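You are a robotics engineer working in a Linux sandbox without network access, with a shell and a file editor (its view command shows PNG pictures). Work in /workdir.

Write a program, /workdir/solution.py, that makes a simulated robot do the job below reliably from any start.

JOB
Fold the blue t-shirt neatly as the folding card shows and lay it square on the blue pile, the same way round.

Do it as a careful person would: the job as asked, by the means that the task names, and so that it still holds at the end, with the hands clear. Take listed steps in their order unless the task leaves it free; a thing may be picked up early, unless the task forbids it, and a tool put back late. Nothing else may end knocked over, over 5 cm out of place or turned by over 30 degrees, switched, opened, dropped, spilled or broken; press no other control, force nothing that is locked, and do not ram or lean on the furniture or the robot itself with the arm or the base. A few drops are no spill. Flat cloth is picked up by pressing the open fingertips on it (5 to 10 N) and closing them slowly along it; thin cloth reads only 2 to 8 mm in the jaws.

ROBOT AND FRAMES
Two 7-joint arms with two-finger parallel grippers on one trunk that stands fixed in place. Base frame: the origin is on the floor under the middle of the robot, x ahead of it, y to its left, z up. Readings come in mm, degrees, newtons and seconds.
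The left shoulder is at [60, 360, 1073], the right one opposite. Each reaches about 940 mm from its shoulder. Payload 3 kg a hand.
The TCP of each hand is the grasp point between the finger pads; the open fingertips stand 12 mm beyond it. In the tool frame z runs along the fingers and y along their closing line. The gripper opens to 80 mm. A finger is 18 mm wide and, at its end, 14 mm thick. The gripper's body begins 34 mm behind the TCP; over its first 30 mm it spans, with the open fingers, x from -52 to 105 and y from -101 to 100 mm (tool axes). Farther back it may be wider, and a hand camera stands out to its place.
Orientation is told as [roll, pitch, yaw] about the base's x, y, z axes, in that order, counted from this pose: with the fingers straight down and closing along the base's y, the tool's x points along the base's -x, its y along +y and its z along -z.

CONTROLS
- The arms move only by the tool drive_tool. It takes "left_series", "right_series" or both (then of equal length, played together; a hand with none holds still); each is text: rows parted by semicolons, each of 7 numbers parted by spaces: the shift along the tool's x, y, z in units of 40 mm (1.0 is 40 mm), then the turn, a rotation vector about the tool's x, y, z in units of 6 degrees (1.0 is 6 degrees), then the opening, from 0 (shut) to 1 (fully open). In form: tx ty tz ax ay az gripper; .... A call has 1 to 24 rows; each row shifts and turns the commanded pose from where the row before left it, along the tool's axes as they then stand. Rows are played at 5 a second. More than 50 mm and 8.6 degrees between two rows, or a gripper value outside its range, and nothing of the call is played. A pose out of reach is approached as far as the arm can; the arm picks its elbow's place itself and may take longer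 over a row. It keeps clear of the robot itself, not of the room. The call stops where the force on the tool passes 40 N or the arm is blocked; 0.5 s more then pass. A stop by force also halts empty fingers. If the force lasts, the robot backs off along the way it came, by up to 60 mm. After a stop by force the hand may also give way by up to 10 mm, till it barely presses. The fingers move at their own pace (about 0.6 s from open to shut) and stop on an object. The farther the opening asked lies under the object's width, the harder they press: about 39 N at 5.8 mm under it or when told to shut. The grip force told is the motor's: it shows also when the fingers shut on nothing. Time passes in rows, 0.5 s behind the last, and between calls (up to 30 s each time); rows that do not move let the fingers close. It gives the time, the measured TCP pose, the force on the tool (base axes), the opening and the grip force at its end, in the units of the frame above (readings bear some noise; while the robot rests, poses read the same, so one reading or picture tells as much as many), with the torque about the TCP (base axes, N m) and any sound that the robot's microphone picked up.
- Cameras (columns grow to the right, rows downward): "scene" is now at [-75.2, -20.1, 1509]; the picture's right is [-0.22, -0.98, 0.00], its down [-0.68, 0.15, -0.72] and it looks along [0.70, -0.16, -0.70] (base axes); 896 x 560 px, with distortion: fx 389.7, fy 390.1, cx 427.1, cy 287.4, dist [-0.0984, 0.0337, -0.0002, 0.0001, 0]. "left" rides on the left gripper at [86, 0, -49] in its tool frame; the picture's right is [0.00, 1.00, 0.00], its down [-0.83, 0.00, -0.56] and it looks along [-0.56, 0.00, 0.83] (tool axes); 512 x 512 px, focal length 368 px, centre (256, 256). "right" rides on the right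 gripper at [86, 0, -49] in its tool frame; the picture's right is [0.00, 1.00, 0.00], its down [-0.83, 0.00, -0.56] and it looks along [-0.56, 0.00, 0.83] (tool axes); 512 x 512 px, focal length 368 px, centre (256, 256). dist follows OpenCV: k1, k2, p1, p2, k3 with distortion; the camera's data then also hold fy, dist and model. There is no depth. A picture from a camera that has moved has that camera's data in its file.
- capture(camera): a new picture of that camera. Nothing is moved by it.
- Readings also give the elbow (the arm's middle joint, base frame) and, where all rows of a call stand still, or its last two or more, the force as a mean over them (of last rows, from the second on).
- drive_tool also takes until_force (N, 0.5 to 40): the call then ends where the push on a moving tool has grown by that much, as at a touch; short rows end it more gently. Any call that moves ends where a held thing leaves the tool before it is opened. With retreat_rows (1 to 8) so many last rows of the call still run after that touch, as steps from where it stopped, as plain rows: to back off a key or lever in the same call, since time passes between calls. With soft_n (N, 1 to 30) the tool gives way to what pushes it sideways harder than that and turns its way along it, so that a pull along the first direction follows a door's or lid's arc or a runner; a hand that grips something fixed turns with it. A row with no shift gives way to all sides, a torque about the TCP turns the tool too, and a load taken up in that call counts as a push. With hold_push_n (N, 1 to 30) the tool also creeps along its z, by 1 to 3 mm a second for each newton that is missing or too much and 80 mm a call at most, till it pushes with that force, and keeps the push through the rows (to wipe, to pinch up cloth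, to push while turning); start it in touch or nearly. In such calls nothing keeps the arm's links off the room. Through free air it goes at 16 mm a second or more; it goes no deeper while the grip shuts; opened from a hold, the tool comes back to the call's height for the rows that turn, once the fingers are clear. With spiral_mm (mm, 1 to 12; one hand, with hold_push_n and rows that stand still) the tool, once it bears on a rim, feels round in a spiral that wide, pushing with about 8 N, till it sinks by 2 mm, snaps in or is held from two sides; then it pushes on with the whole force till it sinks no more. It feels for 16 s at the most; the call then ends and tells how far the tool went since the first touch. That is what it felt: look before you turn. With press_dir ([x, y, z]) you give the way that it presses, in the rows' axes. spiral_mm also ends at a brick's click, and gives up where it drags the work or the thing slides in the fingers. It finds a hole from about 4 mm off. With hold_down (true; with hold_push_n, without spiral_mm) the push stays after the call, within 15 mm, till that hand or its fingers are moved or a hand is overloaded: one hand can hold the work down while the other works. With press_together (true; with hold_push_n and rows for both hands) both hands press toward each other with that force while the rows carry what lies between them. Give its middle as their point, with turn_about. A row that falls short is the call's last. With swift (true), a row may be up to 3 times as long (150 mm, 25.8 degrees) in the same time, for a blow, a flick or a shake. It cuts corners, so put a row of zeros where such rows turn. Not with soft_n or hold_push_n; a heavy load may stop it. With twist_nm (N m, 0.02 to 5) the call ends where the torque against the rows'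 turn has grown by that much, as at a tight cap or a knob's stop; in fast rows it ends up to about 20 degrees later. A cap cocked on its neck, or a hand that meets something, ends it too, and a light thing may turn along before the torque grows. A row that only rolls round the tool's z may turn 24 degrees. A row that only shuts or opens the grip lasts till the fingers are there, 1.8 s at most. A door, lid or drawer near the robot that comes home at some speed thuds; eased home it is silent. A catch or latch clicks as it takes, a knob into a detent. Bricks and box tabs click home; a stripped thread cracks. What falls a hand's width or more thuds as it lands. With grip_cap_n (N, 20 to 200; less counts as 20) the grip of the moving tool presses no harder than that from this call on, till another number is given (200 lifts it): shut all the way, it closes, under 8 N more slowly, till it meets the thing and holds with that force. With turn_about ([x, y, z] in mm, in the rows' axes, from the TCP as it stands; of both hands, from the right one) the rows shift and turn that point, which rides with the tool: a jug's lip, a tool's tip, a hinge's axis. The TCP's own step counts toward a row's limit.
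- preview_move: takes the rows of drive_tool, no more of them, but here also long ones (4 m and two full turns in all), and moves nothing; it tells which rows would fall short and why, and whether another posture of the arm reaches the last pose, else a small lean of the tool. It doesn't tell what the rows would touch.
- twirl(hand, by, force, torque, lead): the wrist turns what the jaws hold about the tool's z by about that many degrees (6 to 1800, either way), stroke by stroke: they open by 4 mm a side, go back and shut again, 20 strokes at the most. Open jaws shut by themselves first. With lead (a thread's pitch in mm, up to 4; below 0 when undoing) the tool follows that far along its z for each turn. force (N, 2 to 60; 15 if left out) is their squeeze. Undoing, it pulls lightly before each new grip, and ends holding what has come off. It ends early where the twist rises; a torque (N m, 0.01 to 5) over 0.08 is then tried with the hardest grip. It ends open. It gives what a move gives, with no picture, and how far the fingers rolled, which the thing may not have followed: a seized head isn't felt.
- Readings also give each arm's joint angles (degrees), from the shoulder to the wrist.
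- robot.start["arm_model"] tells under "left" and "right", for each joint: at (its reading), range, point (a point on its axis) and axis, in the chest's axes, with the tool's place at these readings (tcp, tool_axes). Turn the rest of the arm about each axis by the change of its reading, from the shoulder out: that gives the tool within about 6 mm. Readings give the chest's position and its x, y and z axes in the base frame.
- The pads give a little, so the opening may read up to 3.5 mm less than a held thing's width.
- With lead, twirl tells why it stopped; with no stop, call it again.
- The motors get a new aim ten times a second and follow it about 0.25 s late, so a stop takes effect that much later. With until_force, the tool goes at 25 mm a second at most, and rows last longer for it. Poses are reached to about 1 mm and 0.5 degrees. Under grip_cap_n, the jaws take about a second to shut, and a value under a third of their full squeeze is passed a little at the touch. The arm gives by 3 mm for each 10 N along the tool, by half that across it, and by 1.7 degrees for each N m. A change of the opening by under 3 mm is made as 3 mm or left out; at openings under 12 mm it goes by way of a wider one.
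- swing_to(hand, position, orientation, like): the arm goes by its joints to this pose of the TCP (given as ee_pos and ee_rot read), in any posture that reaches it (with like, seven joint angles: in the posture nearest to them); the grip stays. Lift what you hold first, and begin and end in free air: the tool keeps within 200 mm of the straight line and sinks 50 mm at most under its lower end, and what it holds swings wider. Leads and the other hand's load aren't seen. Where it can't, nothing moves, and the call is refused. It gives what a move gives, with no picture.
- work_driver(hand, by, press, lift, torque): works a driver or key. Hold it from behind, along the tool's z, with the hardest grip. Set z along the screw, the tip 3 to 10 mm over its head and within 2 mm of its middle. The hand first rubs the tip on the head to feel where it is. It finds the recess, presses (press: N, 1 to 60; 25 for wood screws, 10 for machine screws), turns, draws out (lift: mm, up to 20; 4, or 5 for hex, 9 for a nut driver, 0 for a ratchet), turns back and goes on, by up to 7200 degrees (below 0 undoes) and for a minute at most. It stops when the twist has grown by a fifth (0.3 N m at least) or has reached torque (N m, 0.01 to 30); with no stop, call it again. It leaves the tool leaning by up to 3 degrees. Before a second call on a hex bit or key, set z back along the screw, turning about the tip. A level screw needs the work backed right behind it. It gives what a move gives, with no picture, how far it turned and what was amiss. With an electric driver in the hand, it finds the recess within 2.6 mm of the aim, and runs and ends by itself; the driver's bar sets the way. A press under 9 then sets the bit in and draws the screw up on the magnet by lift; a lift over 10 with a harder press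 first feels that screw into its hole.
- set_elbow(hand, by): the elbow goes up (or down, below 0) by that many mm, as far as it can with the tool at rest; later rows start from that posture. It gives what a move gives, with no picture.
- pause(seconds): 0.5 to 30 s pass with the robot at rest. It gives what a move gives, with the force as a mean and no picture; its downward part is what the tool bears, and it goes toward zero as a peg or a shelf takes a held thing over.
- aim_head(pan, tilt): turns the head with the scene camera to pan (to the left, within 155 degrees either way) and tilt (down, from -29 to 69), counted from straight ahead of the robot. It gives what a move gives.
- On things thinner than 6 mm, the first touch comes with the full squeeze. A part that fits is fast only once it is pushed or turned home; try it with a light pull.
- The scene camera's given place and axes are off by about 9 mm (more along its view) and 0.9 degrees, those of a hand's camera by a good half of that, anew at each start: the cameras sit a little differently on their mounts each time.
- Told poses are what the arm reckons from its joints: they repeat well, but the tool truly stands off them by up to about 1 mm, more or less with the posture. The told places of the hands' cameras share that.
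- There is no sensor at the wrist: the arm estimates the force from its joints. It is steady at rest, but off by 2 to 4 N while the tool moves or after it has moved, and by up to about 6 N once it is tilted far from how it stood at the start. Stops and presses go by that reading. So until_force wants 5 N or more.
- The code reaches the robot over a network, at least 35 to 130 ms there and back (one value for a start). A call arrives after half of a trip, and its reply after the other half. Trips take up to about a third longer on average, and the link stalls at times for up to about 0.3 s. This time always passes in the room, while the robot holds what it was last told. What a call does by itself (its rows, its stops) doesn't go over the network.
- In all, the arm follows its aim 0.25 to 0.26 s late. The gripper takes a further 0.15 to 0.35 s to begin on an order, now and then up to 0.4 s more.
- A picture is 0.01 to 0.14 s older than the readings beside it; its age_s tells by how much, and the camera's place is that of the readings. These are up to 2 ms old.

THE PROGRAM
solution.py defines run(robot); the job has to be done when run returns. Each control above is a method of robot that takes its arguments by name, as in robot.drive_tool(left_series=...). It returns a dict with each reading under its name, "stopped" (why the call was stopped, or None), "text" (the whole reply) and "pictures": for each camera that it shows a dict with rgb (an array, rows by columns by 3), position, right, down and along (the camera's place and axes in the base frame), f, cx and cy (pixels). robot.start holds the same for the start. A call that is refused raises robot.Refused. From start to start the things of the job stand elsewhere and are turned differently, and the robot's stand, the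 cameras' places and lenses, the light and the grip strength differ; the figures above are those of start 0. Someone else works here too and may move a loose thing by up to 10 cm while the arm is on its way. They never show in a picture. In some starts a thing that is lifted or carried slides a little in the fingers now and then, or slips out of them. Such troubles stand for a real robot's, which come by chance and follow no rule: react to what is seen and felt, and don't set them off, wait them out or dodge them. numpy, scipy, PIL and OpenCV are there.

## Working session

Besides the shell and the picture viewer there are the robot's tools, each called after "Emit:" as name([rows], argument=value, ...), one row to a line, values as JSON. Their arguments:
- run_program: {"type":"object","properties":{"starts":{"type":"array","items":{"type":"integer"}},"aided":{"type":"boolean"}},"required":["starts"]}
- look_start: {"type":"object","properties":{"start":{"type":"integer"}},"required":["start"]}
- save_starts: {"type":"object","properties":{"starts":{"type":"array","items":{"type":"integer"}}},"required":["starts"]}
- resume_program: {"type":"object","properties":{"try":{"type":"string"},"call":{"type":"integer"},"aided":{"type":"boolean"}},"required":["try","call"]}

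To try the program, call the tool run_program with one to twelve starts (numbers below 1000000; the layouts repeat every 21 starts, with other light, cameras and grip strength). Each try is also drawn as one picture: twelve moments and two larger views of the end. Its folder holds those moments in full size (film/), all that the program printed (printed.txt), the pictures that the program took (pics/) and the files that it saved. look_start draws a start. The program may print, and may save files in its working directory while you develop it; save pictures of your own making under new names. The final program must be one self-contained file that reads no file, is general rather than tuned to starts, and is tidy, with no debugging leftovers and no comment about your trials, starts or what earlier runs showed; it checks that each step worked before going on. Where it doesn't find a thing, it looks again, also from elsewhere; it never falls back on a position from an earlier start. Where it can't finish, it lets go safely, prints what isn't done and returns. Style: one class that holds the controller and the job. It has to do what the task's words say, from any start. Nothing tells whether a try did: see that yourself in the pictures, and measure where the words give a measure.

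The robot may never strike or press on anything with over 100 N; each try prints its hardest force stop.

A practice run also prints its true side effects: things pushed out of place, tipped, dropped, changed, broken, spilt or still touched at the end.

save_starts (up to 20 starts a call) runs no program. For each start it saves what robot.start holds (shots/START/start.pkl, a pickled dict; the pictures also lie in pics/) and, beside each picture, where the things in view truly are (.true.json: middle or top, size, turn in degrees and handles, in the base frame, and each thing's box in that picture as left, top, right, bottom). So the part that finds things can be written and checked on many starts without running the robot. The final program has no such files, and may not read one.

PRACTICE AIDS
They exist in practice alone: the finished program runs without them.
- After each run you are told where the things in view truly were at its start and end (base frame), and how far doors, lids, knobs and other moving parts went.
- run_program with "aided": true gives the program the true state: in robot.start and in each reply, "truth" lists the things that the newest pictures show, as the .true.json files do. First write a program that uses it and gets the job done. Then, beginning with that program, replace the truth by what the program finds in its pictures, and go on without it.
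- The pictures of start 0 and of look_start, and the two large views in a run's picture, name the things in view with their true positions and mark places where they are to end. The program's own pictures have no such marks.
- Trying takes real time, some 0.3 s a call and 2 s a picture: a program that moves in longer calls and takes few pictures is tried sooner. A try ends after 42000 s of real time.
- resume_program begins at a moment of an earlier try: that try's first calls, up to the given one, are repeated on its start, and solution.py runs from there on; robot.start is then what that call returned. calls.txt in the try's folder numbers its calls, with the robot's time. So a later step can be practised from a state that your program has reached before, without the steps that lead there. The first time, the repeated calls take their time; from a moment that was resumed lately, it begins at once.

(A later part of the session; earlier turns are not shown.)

View /workdir/pics/all0.jpg

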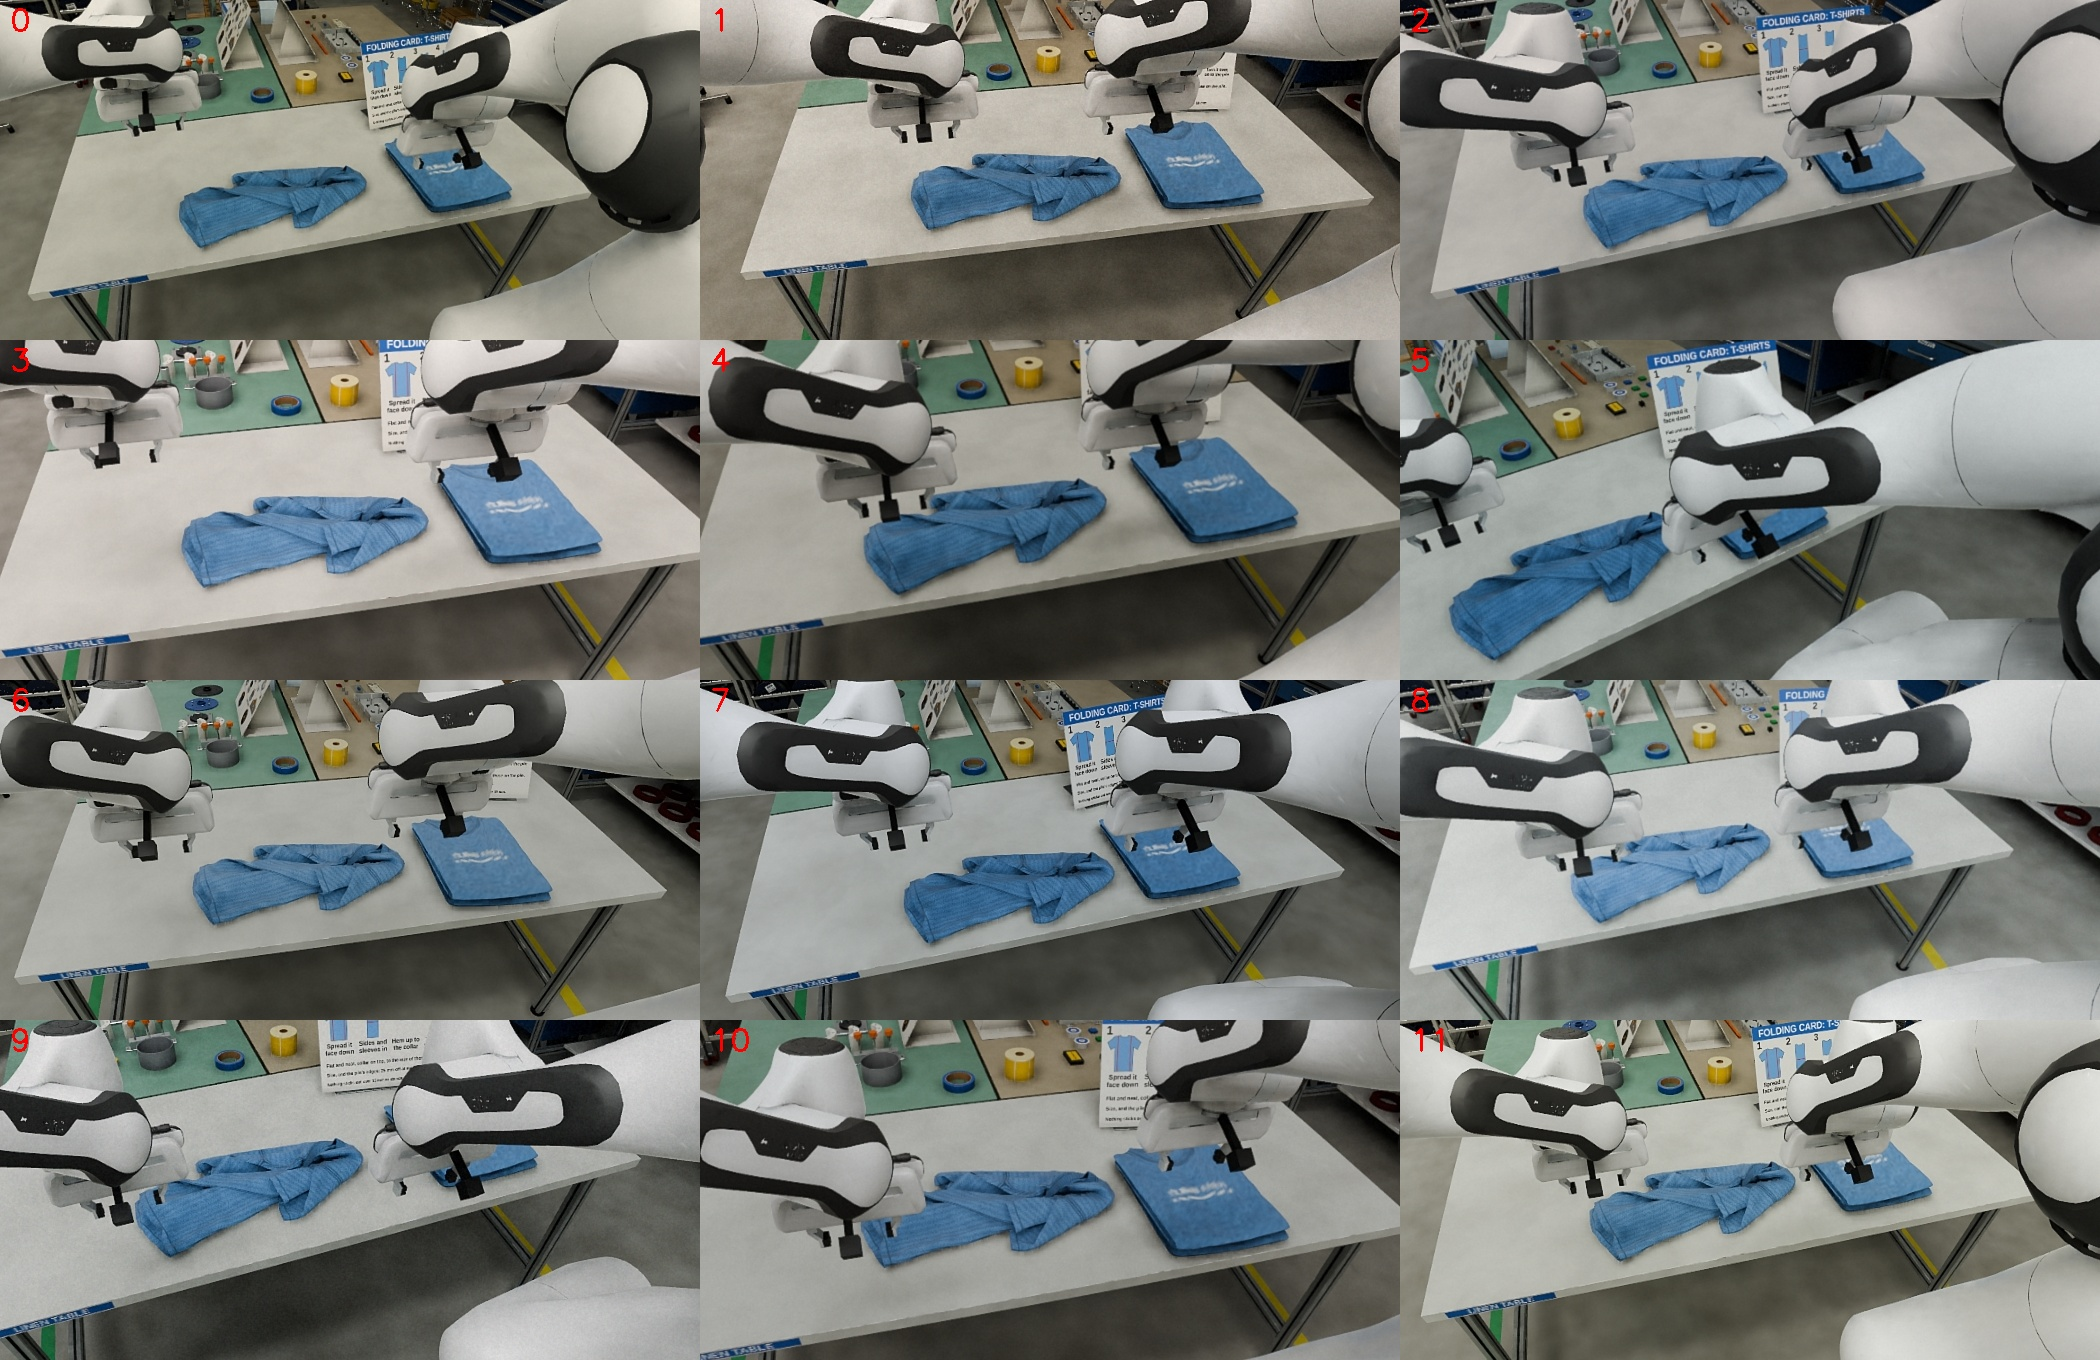

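View /workdir/pics/all1.jpg

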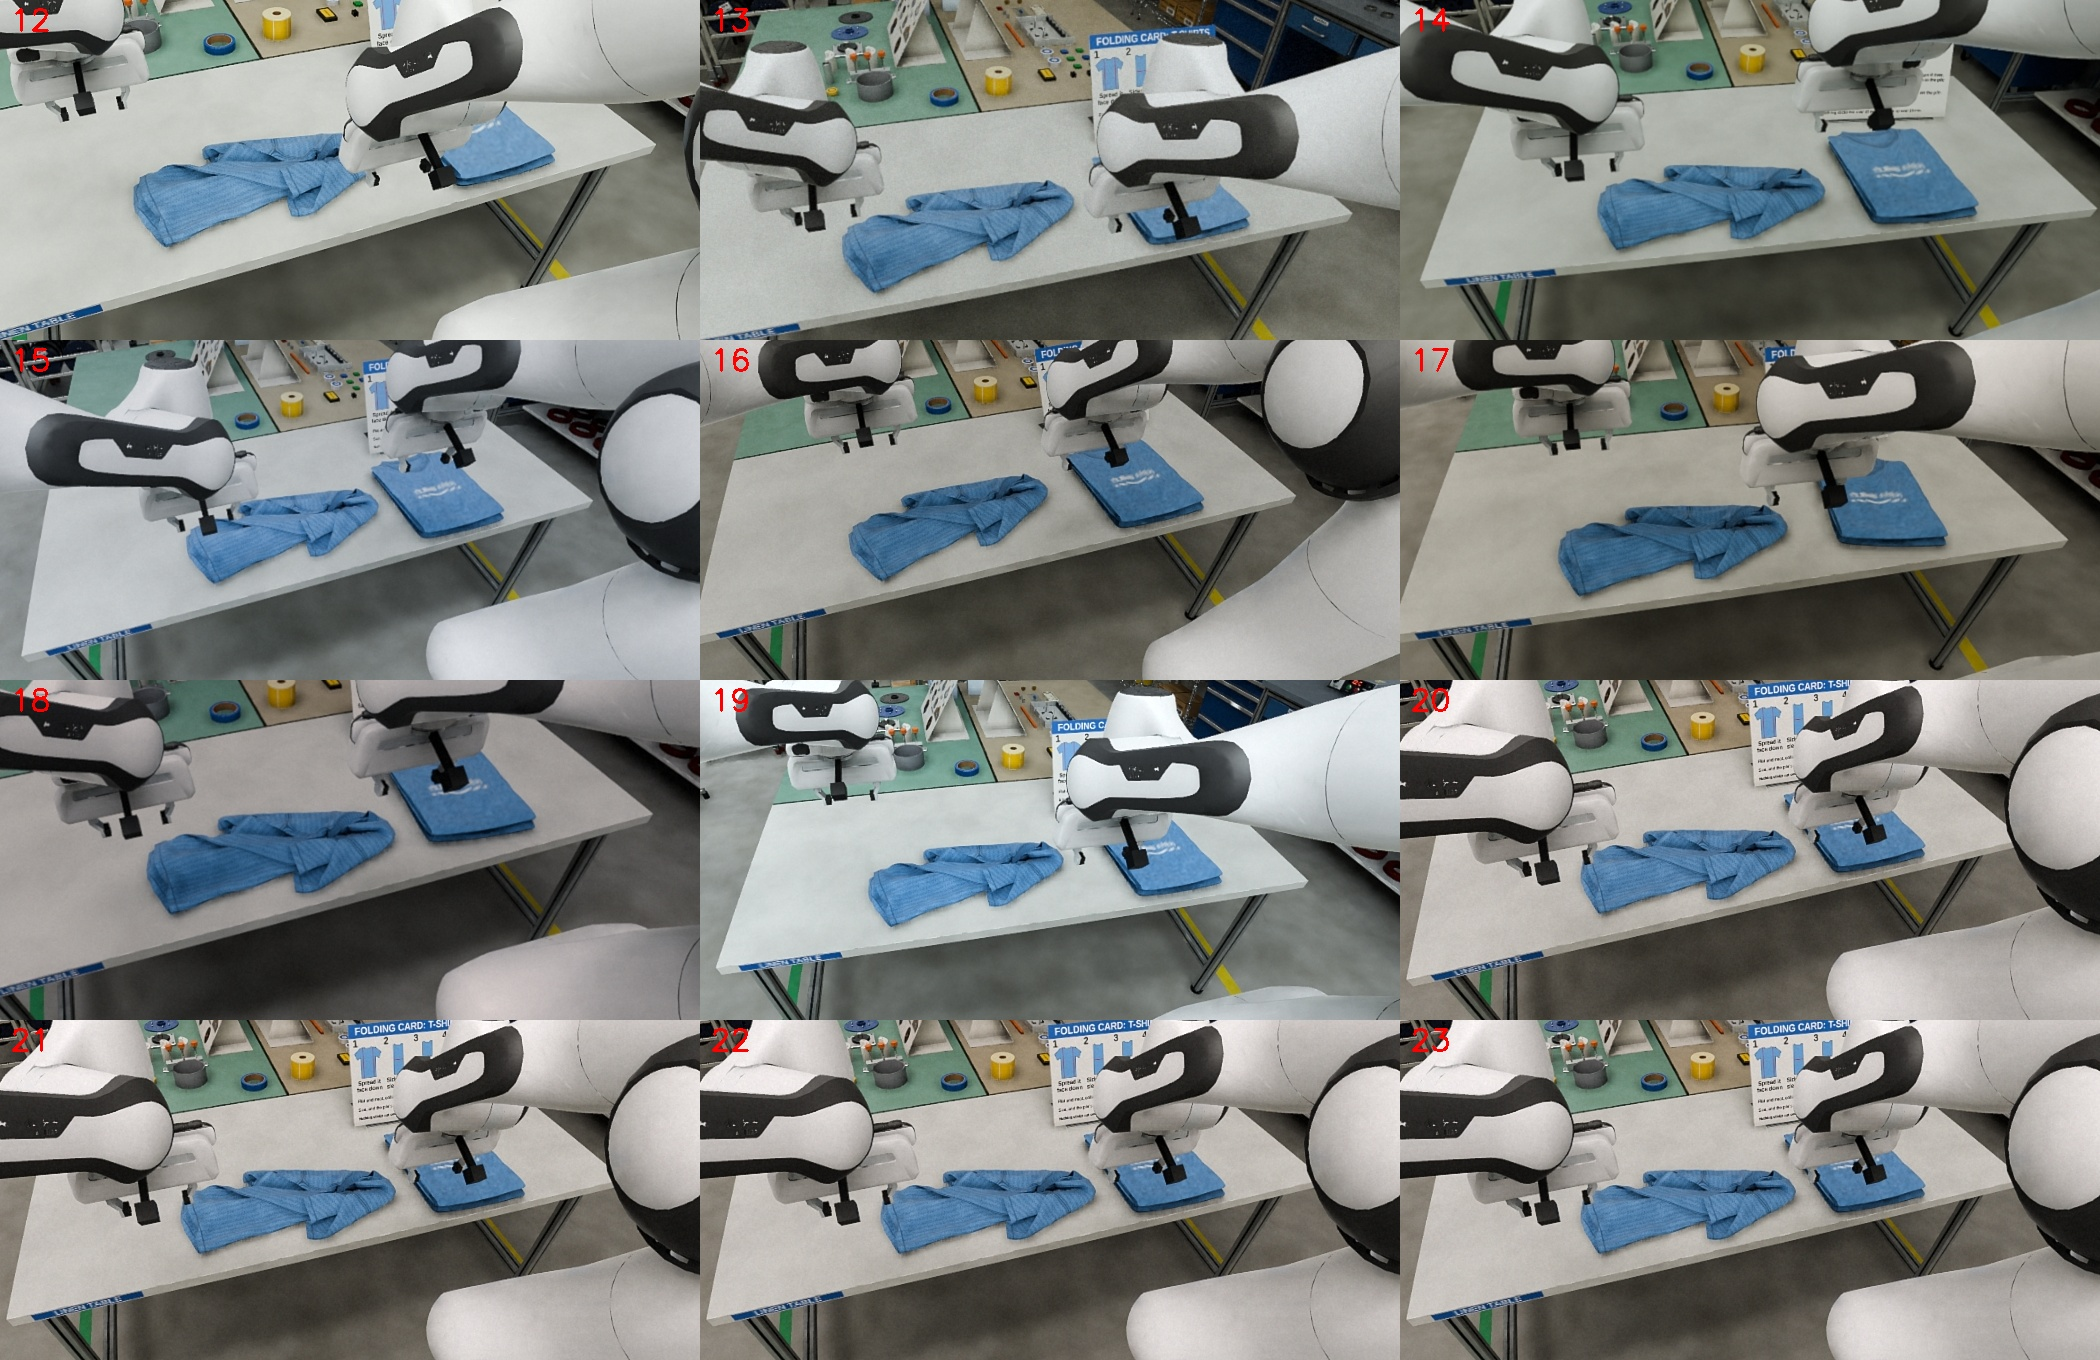

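```bash
cd /workdir; mkdir -p dev
cat > dev/base.py <<'EOF'
import numpy as np, cv2, pickle, time
from scipy.spatial.transform import Rotation as Rot
DOWN = np.diag([-1., 1., -1.])
def rot(roll=0., pitch=0., yaw=0.):
    return Rot.from_euler('xyz', [roll, pitch, yaw], degrees=True).as_matrix() @ DOWN
def rpy(R):
    return Rot.from_matrix(R @ DOWN).as_euler('xyz', degrees=True)
V = lambda *a: np.array(a, float)
class B:
    def __init__(s, robot):
        s.r = robot; s.last = robot.start
        s.grip = {h: (1.0 if s.last[h+'_grip_width'] > 75 else 0. if s.last[h+'_grip_force']>5 else s.last[h+'_grip_width']/80) for h in ('left', 'right')}
        s.n = 0
    def pos(s, h): return np.array(s.last[h+'_ee_pos'], float)
    def R(s, h): return rot(*s.last[h+'_ee_rot'])
    def show(s, tag=''):
        l = s.last
        print(tag, 't=%.1f' % l['time'], 'stop=', l['stopped'], *['| %s %s %s F%s w%s g%s' % (h[0], l[h+'_ee_pos'], l[h+'_ee_rot'], l[h+'_force'], l[h+'_grip_width'], l[h+'_grip_force']) for h in ('left', 'right')])
    def truth(s):
        for t in s.last.get('truth', []) or []:
            if isinstance(t, dict) and t.get('name') == 'blue t-shirt': print('   TRUTH', {k: v for k, v in t.items() if k not in ('name', 'box')})
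    def rows(s, h, poses):
        p, R = s.pos(h), s.R(h); out = []
        for q, Q, g in poses:
            d = R.T @ (q-p)/40; a = Rot.from_matrix(R.T @ Q).as_rotvec(degrees=True)/6
            out.append(' '.join('%.4f' % v for v in (*d, *a, g))); p, R = q, Q
        return out
    def move(s, left=None, right=None, step=45., turn=8., **kw):
        """each: list of (pos, R, grip), None keeps"""
        way = {h: (w if isinstance(w, list) else [w]) for h, w in (('left', left), ('right', right)) if w is not None}
        cur = {h: (s.pos(h), s.R(h), s.grip[h]) for h in way}; poses = {h: [] for h in way}
        for i in range(max(map(len, way.values()))):
            nxt = {}
            for h in way:
                w = way[h][min(i, len(way[h])-1)]; w = tuple(w)+(None,)*(3-len(w))
                nxt[h] = tuple(c if v is None else v for v, c in zip(w, cur[h]))
            rv = {h: Rot.from_matrix(cur[h][1].T @ nxt[h][1]).as_rotvec() for h in way}
            n = max(1, *[int(np.ceil(max(np.linalg.norm(np.array(nxt[h][0])-cur[h][0])/step, np.degrees(np.linalg.norm(rv[h]))/turn))) for h in way])
            for h in way:
                for k in range(1, n+1):
                    t = k/n
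                    poses[h].append((cur[h][0]+(np.array(nxt[h][0], float)-cur[h][0])*t, cur[h][1] @ Rot.from_rotvec(rv[h]*t).as_matrix(), nxt[h][2]))
                cur[h] = (np.array(nxt[h][0], float), nxt[h][1], nxt[h][2])
        return s.play(poses, **kw)
    def play(s, poses, **kw):
        rows = {h: s.rows(h, p) for h, p in poses.items()}
        N = len(next(iter(rows.values())))
        for i in range(0, N, 24):
            s.last = s.r.drive_tool(**{h+'_series': '; '.join(r[i:i+24]) for h, r in rows.items()}, **kw)
            for h in poses: s.grip[h] = poses[h][min(i+23, N-1)][2]
            if s.last['stopped']: break
        return s.last
    def swing(s, h, p, o, like=None):
        kw = {'like': like} if like else {}
        s.last = s.r.swing_to(hand=h, position=[float(v) for v in p], orientation=[float(v) for v in o], **kw)
    def cap(s, cam, name=None):
        s.last = s.r.capture(camera=cam)
        pic = s.last['pictures'][cam]
        if name:
            pickle.dump({'pic': pic, 'truth': s.last.get('truth'), 'read': {k: v for k, v in s.last.items() if k not in ('pictures', 'text')}}, open(name+'.pkl', 'wb'))
        return pic
EOF
cat > dev/mk.sh <<'EOF'
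#!/bin/bash
cat /workdir/dev/base.py "$@" > /workdir/solution.py
EOF
chmod +x dev/mk.sh
cat > dev/e1.py <<'EOF'
def run(robot):
    b = B(robot); t0=time.time()
    print(robot.start.get('truth'))
    b.move(left=(V(450,450,1100),rot()), right=(V(700,-600,1050),rot(0,-20,0)))
    print(b.last['text']); print(b.last['pictures'].keys(), time.time()-t0)
    b.move(right=(V(700,-600,1050),rot(0,34,0))); b.show(); b.cap('right','pile')
    b.move(right=(V(730,-280,1000),rot(0,34,0))); b.show(); b.cap('right','s1')
    b.move(right=(V(730,-100,1000),rot(0,34,0))); b.show(); b.cap('right','s2')
    b.move(right=(V(730,-300,880),rot(0,20,0))); b.show(); b.cap('right','s3')
    b.move(right=[(V(600,-300,1100),rot()),(V(300,-750,1100),rot())], left=(V(300,700,1100),rot())); b.show(); b.cap('scene','sc')
    print(b.last['text'], time.time()-t0)
    b.move(left=(V(700,300,790),rot())); b.show()
    b.move(left=(V(700,300,730),rot()), step=5, until_force=6); b.show(); print(b.last['text'], time.time()-t0)
    b.move(left=(V(700,300,900),rot())); b.show()
EOF
dev/mk.sh dev/e1.py
```

```text
(no output)
```

Emit:
run_program(starts=[0], aided=true)

```text
start 0: the program crashed; ended at 6 s after 3 calls; force stops 0; side effects: none; picture: runs/004_start0/film.png
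truly, at the start (base frame, mm): blue t-shirt middle [755.0, -169.0, 755.0], its own corners (two of the hem, then the upper outer ends) [[814.0, 105.0, 755.0], [786.0, 92.0, 742.0], [859.0, -56.0, 771.0], [624.0, -208.0, 751.0]], the middle of its top edge [786.0, -319.0, 747.0], 32% lying open
truly, at the end (base frame, mm): blue t-shirt middle [755.0, -169.0, 755.0], its own corners (two of the hem, then the upper outer ends) [[814.0, 105.0, 755.0], [786.0, 92.0, 742.0], [859.0, -56.0, 771.0], [624.0, -208.0, 751.0]], the middle of its top edge [786.0, -319.0, 747.0], 32% lying open; folded blue t-shirt middle [767.0, -701.0, 769.0], turned -87.0 degrees; folded blue t-shirt middle [772.0, -706.0, 749.0], turned -89.0 degrees
[{'name': 'blue t-shirt', 'centre': [755.0, -169.0, 755.0], 'corners': [[801.0, -419.0, 760.0], [802.0, 121.0, 744.0], [608.0, 72.0, 756.0], [726.0, -424.0, 751.0]], 'top_z': 796.0, 'own_corners': [[814.0, 105.0, 755.0], [786.0, 92.0, 742.0], [859.0, -56.0, 771.0], [624.0, -208.0, 751.0]], 'lies_open': 0.32, 'neck': [786.0, -319.0, 747.0]}]
time: 3.4
left_ee_pos: [451.1, 449.8, 1100.2]
left_ee_rot: [0.0, 0.0, 0.0]
left_force: [-0.3, 0.4, -2.1]
left_moment: [-0.2, -0.38, 0.09]
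left_grip_width: 80.2
left_grip_force: 0.1
left_joint angles: [1.6, -27.8, -13.1, 141.6, -6.7, 65.7, -7.2]
left_elbow: [-16.0, 381.3, 1390.0]
right_ee_pos: [699.9, -600.5, 1050.3]
right_ee_rot: [-0.1, -20.1, 0.1]
right_force: [0.8, -1.2, -1.1]
right_moment: [0.12, -0.09, -0.21]
right_grip_width: 80.2
right_grip_force: 0.0
right_joint angles: [-18.5, 16.0, -3.4, 106.4, 12.9, 39.6, -30.3]
right_elbow: [216.1, -417.0, 1353.9]
left joints allow a turn about the tool's z of: [250.0, -190.0]
right joints allow a turn about the tool's z of: [160.0, -220.0]
chest position: [0.1, 0.1, 1072.8]
chest axes: [[1.0, 0.0, 0.0], [0.0, 1.0, 0.0], [0.0, 0.0, 1.0]]
head pan, tilt: [-12.7, 44.3]
dict_keys([]) 7.5495758056640625
 t=5.8 stop= None | l [451.2, 449.7, 1100.2] [0.0, 0.0, 0.0] F[-0.4, 0.3, -1.0] w80.2 g0.0 | r [699.8, -598.9, 1049.6] [0.0, 26.7, -0.1] F[0.3, -0.9, -1.7] w80.2 g0.0
Traceback (most recent call last):
  File "solution.py", line 68, in run
    b.move(right=(V(730,-280,1000),rot(0,34,0))); b.show(); b.cap('right','s1')
    ~~~~~~^^^^^^^^^^^^^^^^^^^^^^^^^^^^^^^^^^^^^^
  File "solution.py", line 31, in move
    cur = {h: (s.pos(h), s.R(h), s.grip[h]) for h in way}; poses = {h: [] for h in way}
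               ~~~~~^^^
  File "solution.py", line 14, in pos
    def pos(s, h): return np.array(s.last[h+'_ee_pos'], float)
                                   ~~~~~~^^^^^^^^^^^^^
KeyError: 'right_ee_pos'
```

```bash
cd /workdir; ls -R runs | tail -80 | tr '\n' ' '
```

```text
runs: 002_start1 004_start0  runs/002_start1: pics  runs/002_start1/pics: 000_left.json 000_left.png 000_right.json 000_right.png 000_scene.json 000_scene.png  runs/004_start0: calls.txt film film.png pics pile.pkl printed.txt solution.py  runs/004_start0/film: 00_0s.png 01_0s.png 02_0s.png 03_6s.png 04_6s.png 05_6s.png 06_6s.png 07_6s.png 08_6s.png 09_6s.png 10_6s.png 11_6s.png  runs/004_start0/pics: 000_left.json 000_left.png 000_right.json 000_right.png 000_scene.json 000_scene.png 004_right.json 004_right.png 
```

```bash
cd /workdir; python3 - <<'EOF'
s=open('dev/base.py').read()
s=s.replace("""        s.last = s.r.capture(camera=cam)
""","""        s.last = {**s.last, **s.r.capture(camera=cam)}
""")
open('dev/base.py','w').write(s)
s=open('dev/e1.py').read()
s=s.replace("print(b.last['text']); print(b.last['pictures'].keys(), time.time()-t0)","b.cap('right','card'); print(b.last['text'])").replace("    print(robot.start.get('truth'))\n","")
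s=s.replace("V(700,-600,1050),rot(0,34,0)","V(730,-680,1050),rot(0,10,0)").replace("V(730,-280,1000),rot(0,34,0)","V(740,-280,1000),rot(0,20,0)").replace("V(730,-100,1000),rot(0,34,0)","V(740,-70,1000),rot(0,15,0)").replace("    print(b.last['text'], time.time()-t0)\n","    print(time.time()-t0)\n")
open('dev/e1.py','w').write(s)
EOF
dev/mk.sh dev/e1.py; cat runs/004_start0/calls.txt
```

```text
1 3.4 s drive_tool
2 5.8 s drive_tool
3 5.9 s capture
```

Emit:
run_program(starts=[0], aided=true)

```text
start 0: the program ran to its end; ended at 25 s after 15 calls; force stops 0; side effects: none; picture: runs/005_start0/film.png
truly, at the start (base frame, mm): blue t-shirt middle [755.0, -169.0, 755.0], its own corners (two of the hem, then the upper outer ends) [[814.0, 105.0, 755.0], [786.0, 92.0, 742.0], [859.0, -56.0, 771.0], [624.0, -208.0, 751.0]], the middle of its top edge [786.0, -319.0, 747.0], 32% lying open
truly, at the end (base frame, mm): blue t-shirt middle [755.0, -169.0, 755.0], its own corners (two of the hem, then the upper outer ends) [[814.0, 105.0, 755.0], [786.0, 92.0, 742.0], [859.0, -56.0, 771.0], [624.0, -208.0, 751.0]], the middle of its top edge [786.0, -319.0, 747.0], 32% lying open
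taken
 t=5.4 stop= None | l [451.3, 449.5, 1100.2] [0.0, 0.0, 0.0] F[0.8, -0.2, -3.0] w80.2 g0.0 | r [730.1, -680.0, 1048.7] [0.1, 9.9, -0.3] F[0.2, -2.0, -2.2] w80.2 g0.1
 t=8.0 stop= None | l [450.9, 449.5, 1100.3] [0.0, 0.0, 0.0] F[0.8, 1.1, -0.8] w80.2 g0.0 | r [737.4, -279.8, 1000.4] [-0.2, 20.3, 0.1] F[0.0, -2.3, -1.0] w80.2 g0.0
 t=9.8 stop= None | l [450.4, 449.6, 1100.7] [0.0, -0.1, 0.0] F[-1.0, 1.0, -0.7] w80.2 g0.1 | r [739.9, -69.8, 1002.1] [0.3, 14.6, 0.2] F[0.6, -2.9, 0.1] w80.2 g0.1
 t=11.8 stop= None | l [451.1, 449.3, 1099.8] [0.0, 0.0, 0.0] F[-0.3, -0.2, -0.1] w80.2 g0.0 | r [728.9, -300.3, 879.1] [0.3, 20.5, 0.3] F[-0.3, -0.6, -0.8] w80.2 g0.1
 t=17.3 stop= None | l [299.4, 701.3, 1099.9] [0.0, 0.0, 0.0] F[-0.4, 0.5, -0.6] w80.2 g0.1 | r [299.2, -746.3, 1101.4] [-0.2, -0.2, -0.1] F[1.2, -2.2, -0.5] w80.2 g0.0
45.526917457580566
 t=21.1 stop= None | l [699.3, 298.0, 790.3] [0.1, 0.1, 0.0] F[0.5, 0.7, -0.6] w80.2 g0.1 | r [298.4, -746.4, 1101.6] [-0.2, -0.3, -0.1] F[1.4, 0.0, 0.0] w80.2 g0.1
 t=23.8 stop= stopped in row 10 (left hand): the force on the tool changed by as much as was asked; the commanded pose now lies on the row's line, as far along as the tool got | l [700.7, 299.7, 752.6] [0.0, 0.0, 0.0] F[0.3, 0.0, 0.5] w80.2 g0.1 | r [299.4, -746.3, 1101.3] [-0.1, -0.2, -0.1] F[0.9, 0.0, -0.1] w80.2 g0.1
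time: 23.8
left_ee_pos: [700.7, 299.7, 752.6]
left_ee_rot: [0.0, 0.0, 0.0]
left_force: [0.3, 0.0, 0.5]
left_moment: [0.14, -0.24, 0.11]
left_grip_width: 80.2
left_grip_force: 0.1
left_joint angles: [15.8, 45.4, -10.6, 102.8, 13.9, 33.1, -3.4]
left_elbow: [334.9, 298.0, 1236.9]
right_ee_pos: [299.4, -746.3, 1101.3]
right_ee_rot: [-0.1, -0.2, -0.1]
right_force: [0.9, 0.0, -0.1]
right_moment: [0.11, 0.09, -0.06]
right_grip_width: 80.2
right_grip_force: 0.1
right_joint angles: [-17.1, -22.5, -37.5, 132.7, -14.6, 65.9, -46.2]
right_elbow: [-12.0, -390.1, 1390.0]
left joints allow a turn about the tool's z of: [240.0, -140.0]
chest position: [0.1, 0.1, 1072.8]
chest axes: [[1.0, 0.0, 0.0], [0.0, 1.0, 0.0], [0.0, 0.0, 1.0]]
head pan, tilt: [-12.7, 44.3]
stopped in row 10 (left hand): the force on the tool changed by as much as was asked; the commanded pose now lies on the row's line, as far along as the tool got 57.15819334983826
 t=25.2 stop= None | l [699.3, 300.1, 899.5] [0.0, 0.0, -0.1] F[-0.4, 0.2, -1.5] w80.2 g0.1 | r [299.6, -746.2, 1101.2] [-0.1, -0.2, -0.1] F[0.7, -0.9, -0.9] w80.2 g0.2
```

```bash
cd /workdir; ls runs/005_start0 runs/005_start0/pics; cat > dev/tl.py <<'EOF'
import numpy as np, cv2, pickle, glob, json, os, sys
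def load(f):
    if f.endswith('.pkl'):
        d = pickle.load(open(f, 'rb')); return d['pic']
    p = json.load(open(f[:-4]+'.json')); p['rgb'] = cv2.imread(f[:-4]+'.png')[..., ::-1].copy(); return p
def project(pic, P):
    d = np.asarray(P, float)-pic['position']
    z = d @ np.array(pic['along']); z = np.where(z > 1, z, np.nan)
    x = d @ np.array(pic['right'])/z; y = d @ np.array(pic['down'])/z
    if 'dist' in pic:
        k1, k2, p1, p2, k3 = pic['dist']; r2 = x*x+y*y; f = 1+k1*r2+k2*r2**2+k3*r2**3
        x, y = x*f+2*p1*x*y+p2*(r2+2*x*x), y*f+p1*(r2+2*y*y)+2*p2*x*y
    return np.nan_to_num(np.stack([pic['cx']+pic['f']*x, pic['cy']+pic.get('fy', pic['f'])*y], -1), nan=-1e4)
def top(pic, x0, x1, y0, y1, z=745, res=1., grid=100):
    xs = np.arange(x1, x0, -res); ys = np.arange(y1, y0, -res)
    X, Y = np.meshgrid(xs, ys, indexing='ij')
    uv = project(pic, np.stack([X, Y, np.full_like(X, z)], -1)).astype(np.float32)
    im = cv2.remap(np.ascontiguousarray(pic['rgb'][..., ::-1]), uv[..., 0], uv[..., 1], cv2.INTER_CUBIC)
    if grid:
        for x in range(int(np.ceil(x0/grid))*grid, int(x1), grid):
            r = int((x1-x)/res); cv2.putText(im, str(x), (2, r), 0, .4, (0, 0, 255), 1)
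            for y in range(int(np.ceil(y0/grid))*grid, int(y1), grid):
                cv2.drawMarker(im, (int((y1-y)/res), r), (0, 0, 255), 0, 5, 1)
        for y in range(int(np.ceil(y0/grid))*grid, int(y1), grid):
            cv2.putText(im, str(y), (int((y1-y)/res)-12, 12), 0, .4, (0, 0, 255), 1)
    return im
def sheet(ims, cols, out):
    h = max(i.shape[0] for i in ims); w = max(i.shape[1] for i in ims); rows = -(-len(ims)//cols)
    S = np.zeros((h*rows, w*cols, 3), np.uint8)
    for k, i in enumerate(ims): S[k//cols*h:k//cols*h+i.shape[0], k % cols*w:k % cols*w+i.shape[1]] = i
    cv2.imwrite(out, S)
def lastrun(k=-1): return sorted(glob.glob('/workdir/runs/*'), key=lambda d: (int(os.path.basename(d).split('_')[0]), d))[k]
EOF
cd dev; python3 -c "
from tl import *
d='../runs/005_start0/'
up=lambda im,k: cv2.resize(im,None,fx=k,fy=k,interpolation=cv2.INTER_CUBIC)
g=lambda n: load(d+n+'.pkl')['rgb'][::-1,::-1,::-1]
sheet([up(g('card'),1.6),up(g('pile'),1.6)],2,'../pics/a.jpg')
br=lambda im: cv2.convertScaleAbs(im,alpha=1.5)
sheet([br(up(g('s2'),1.9))[150:],br(up(g('s1'),1.9))[150:]],2,'../pics/b.jpg')
cv2.imwrite('../pics/c.jpg',top(load(d+'sc.pkl'),300,1400,-1250,700,741,1.6))
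"
```

```text
runs/005_start0:
calls.txt
card.pkl
film
film.png
pics
pile.pkl
printed.txt
s1.pkl
s2.pkl
s3.pkl
sc.pkl
solution.py

runs/005_start0/pics:
000_left.json
000_left.png
000_right.json
000_right.png
000_scene.json
000_scene.png
002_right.json
002_right.png
005_right.json
005_right.png
007_right.json
007_right.png
009_right.json
009_right.png
012_right.json
012_right.png
015_scene.json
015_scene.png
```

View /workdir/pics/a.jpg

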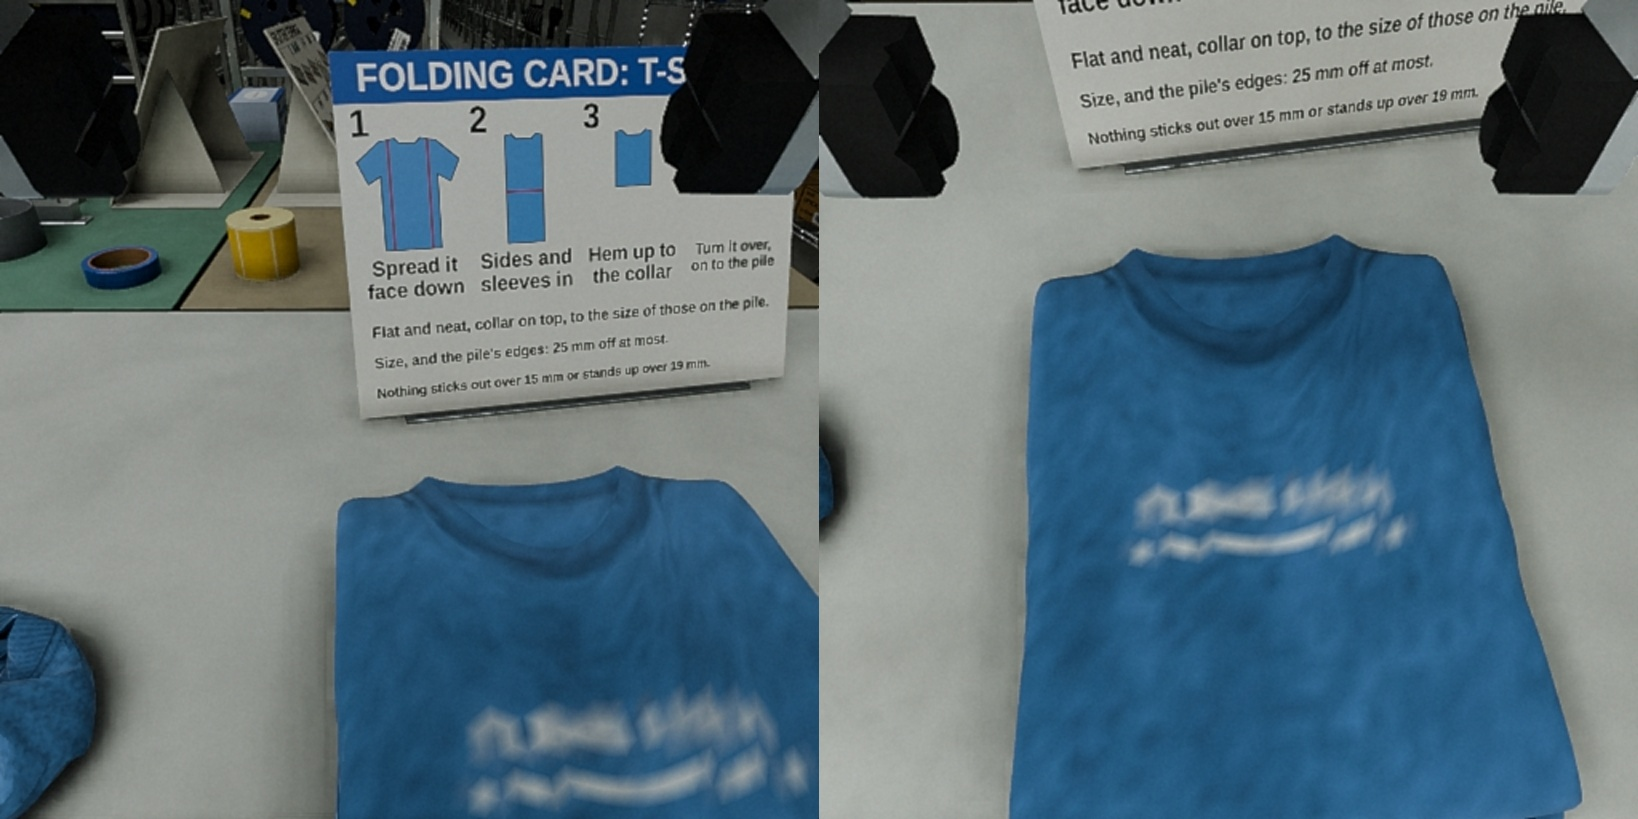

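View /workdir/pics/b.jpg

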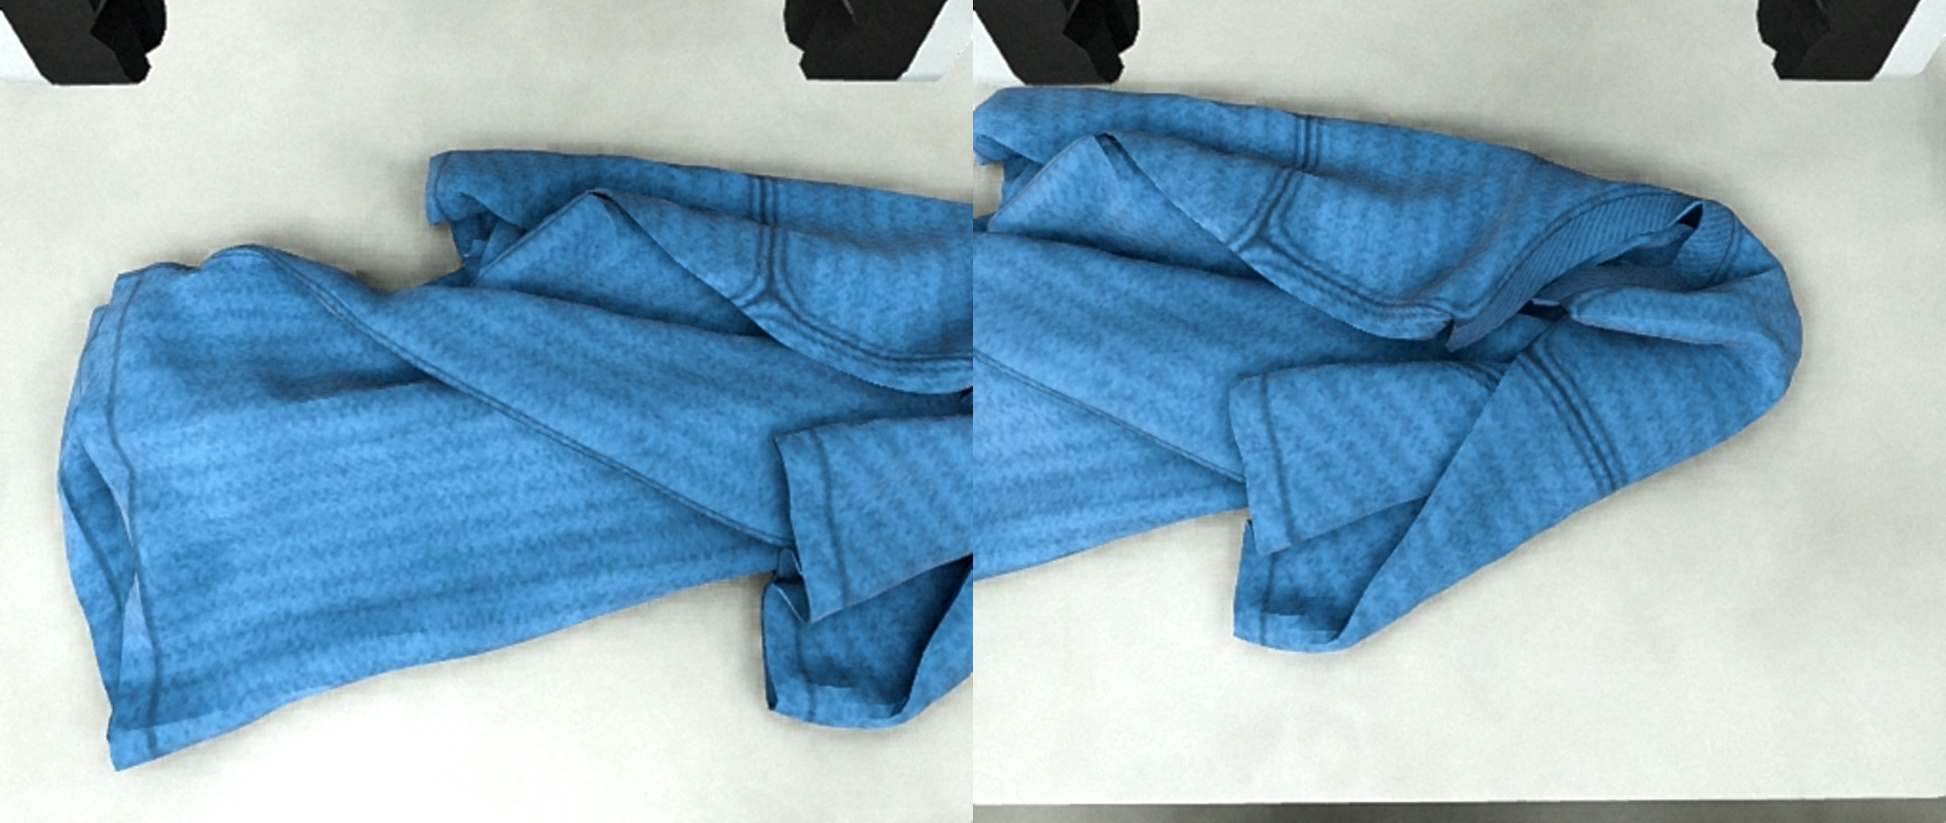

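View /workdir/pics/c.jpg

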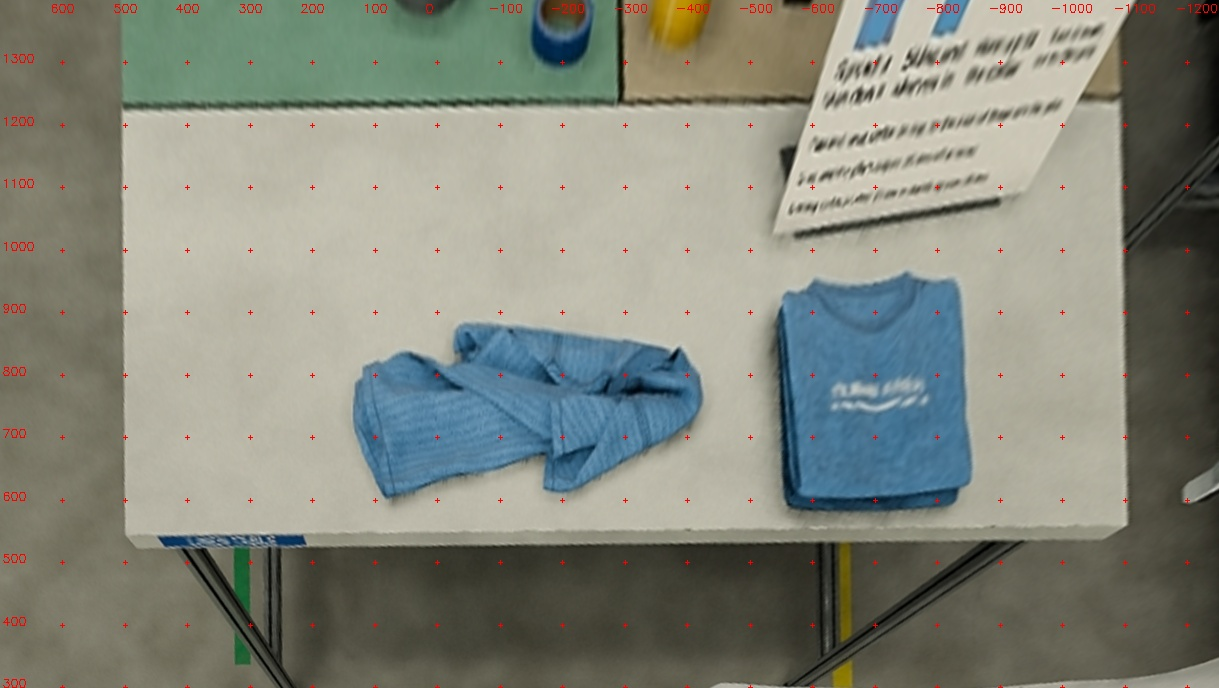

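```bash
cd /workdir
cd dev; cat > st.py <<'EOF'
from tl import *
def sweep(pics, x0,x1,y0,y1, zs, res=1., win=9):
    xs = np.arange(x1, x0, -res); ys = np.arange(y1, y0, -res)
    X, Y = np.meshgrid(xs, ys, indexing='ij')
    gs=[]
    for p in pics:
        g=np.log(p['rgb'].astype(np.float32).sum(2)+20); g=cv2.GaussianBlur(g,(0,0),0.8); gs.append(g-cv2.GaussianBlur(g,(0,0),5))
    bl=lambda a: cv2.GaussianBlur(a,(0,0),win/2.5)
    C=[]
    for z in zs:
        W=[]
        for p,g in zip(pics,gs):
            uv=project(p,np.stack([X,Y,np.full_like(X,z)],-1)).astype(np.float32)
            W.append(cv2.remap(g,uv[...,0],uv[...,1],cv2.INTER_LINEAR))
        c=0
        for i in range(len(W)):
            for j in range(i):
                c=c+bl(W[i]*W[j])/np.sqrt(bl(W[i]**2)*bl(W[j]**2)+1e-9)
        C.append(cv2.GaussianBlur(c,(0,0),1.5))
    C=np.array(C); return np.array(zs)[C.argmax(0)],C.max(0),X,Y
if __name__=='__main__':
    d='../runs/005_start0/'
    pics=[load(d+n+'.pkl') for n in ('s1','s2','s3')]+[pickle.load(open('../shots/0/start.pkl','rb'))['pictures'][k] for k in ('left','right')]
    Z,c,X,Y=sweep(pics,590,900,-440,140,np.arange(738,805,1.))
    im=np.zeros(Z.shape+(3,),np.uint8)
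    for p in pics[1::-1]:
        uv=project(p,np.stack([X,Y,Z],-1)).astype(np.float32); w=cv2.remap(p['rgb'][...,::-1].copy(),uv[...,0],uv[...,1],1); m=w.sum(2)>0; im[m]=w[m]
    im=cv2.convertScaleAbs(im,alpha=1.5)
    col=cv2.applyColorMap(np.clip((Z-738)*4,0,255).astype(np.uint8),cv2.COLORMAP_TURBO)
    out=[]
    for a in (im,col):
        a=cv2.resize(a,None,fx=2,fy=2)
        for x in range(600,900,50):
            cv2.putText(a,str(x),(0,(900-x)*2),0,.4,(0,0,255))
            for y in range(-400,140,50): cv2.drawMarker(a,((140-y)*2,(900-x)*2),(0,0,255),0,5); cv2.putText(a,str(y),((140-y)*2-10,10),0,.4,(0,0,255))
        out.append(a)
    for z in range(740,801,10): cv2.putText(out[1],str(z),(1100,400+(z-740)*3),0,.6,tuple(int(v) for v in cv2.applyColorMap(np.uint8([[(z-738)*4]]),cv2.COLORMAP_TURBO)[0,0]),2)
    sheet(out,1,'../pics/a.jpg')
EOF
python3 st.py
cat > kin.py <<'EOF'
import numpy as np, pickle
from scipy.spatial.transform import Rotation as Rot
from scipy.optimize import least_squares
from base import rot, V, rpy
M = pickle.load(open('/workdir/shots/0/start.pkl','rb'))['arm_model']
def fk(h,q):
    m=M[h]; R=np.eye(3); t=np.zeros(3); pts=[]
    for a,p,d in zip(np.array(m['axis']),np.array(m['point']),np.radians(np.array(q)-m['at'])):
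        pts.append(R@p+t+[0,0,1073]); r=Rot.from_rotvec(a*d).as_matrix(); t=t+R@(p-r@p); R=R@r
    return R@m['tcp']+t+[0,0,1073], R@np.array(m['tool_axes']).T, pts
def ik(h,p,R,q0=None):
    lo,hi=np.array(M[h]['range']).T
    q0=np.array(q0 if q0 is not None else [0,30,0,90,0,60,0],float)
    def f(q):
        a,b,_=fk(h,q); return np.r_[a-p,Rot.from_matrix(b@R.T).as_rotvec(degrees=True)*5,(q-q0)*.003]
    s=least_squares(f,np.clip(q0,lo+1,hi-1),bounds=(lo,hi),max_nfev=60); return s.x,np.linalg.norm(s.fun[:6])
if __name__=='__main__':
    for pit in (15,0,-15,-30,-45,-60,-75,-90):
        x=700
        while ik('right',V(x,-360,752),rot(0,pit,0))[1]<1: x+=10
        print(pit,x-10,ik('right',V(x-10,-360,752),rot(0,pit,0))[0].round())
EOF
python3 kin.py
python3 - <<'EOF'
from tl import *
ims=[]
for i in range(21):
    p=pickle.load(open(f'../shots/{i}/start.pkl','rb'))['pictures']['scene']
    im=top(p,380,1100,-1200,650,741,3.,grid=100); cv2.putText(im,str(i),(40,40),0,1,(0,255,255),2); ims.append(im)
sheet(ims,3,'../pics/b.jpg')
EOF
```

```text
15 800 [-0. 77.  0. 39. -0. 80.  0.]
0 850 [-0. 75.  0. 44. -0. 61.  0.]
-15 900 [-0. 81.  0. 38. -0. 46.  0.]
-30 930 [-0. 83.  0. 40. -0. 27. -0.]
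-45 690 [ -0.  49.  -0. 122.  -0. -33.   0.]
-60 690 [  0.  50.  -0. 118.  -0. -33.   0.]
-75 690 [ 69.  99. -59. 117.  23. -33.  72.]
-90 690 [ 71.  99. -56. 115.  44. -33.  57.]
```

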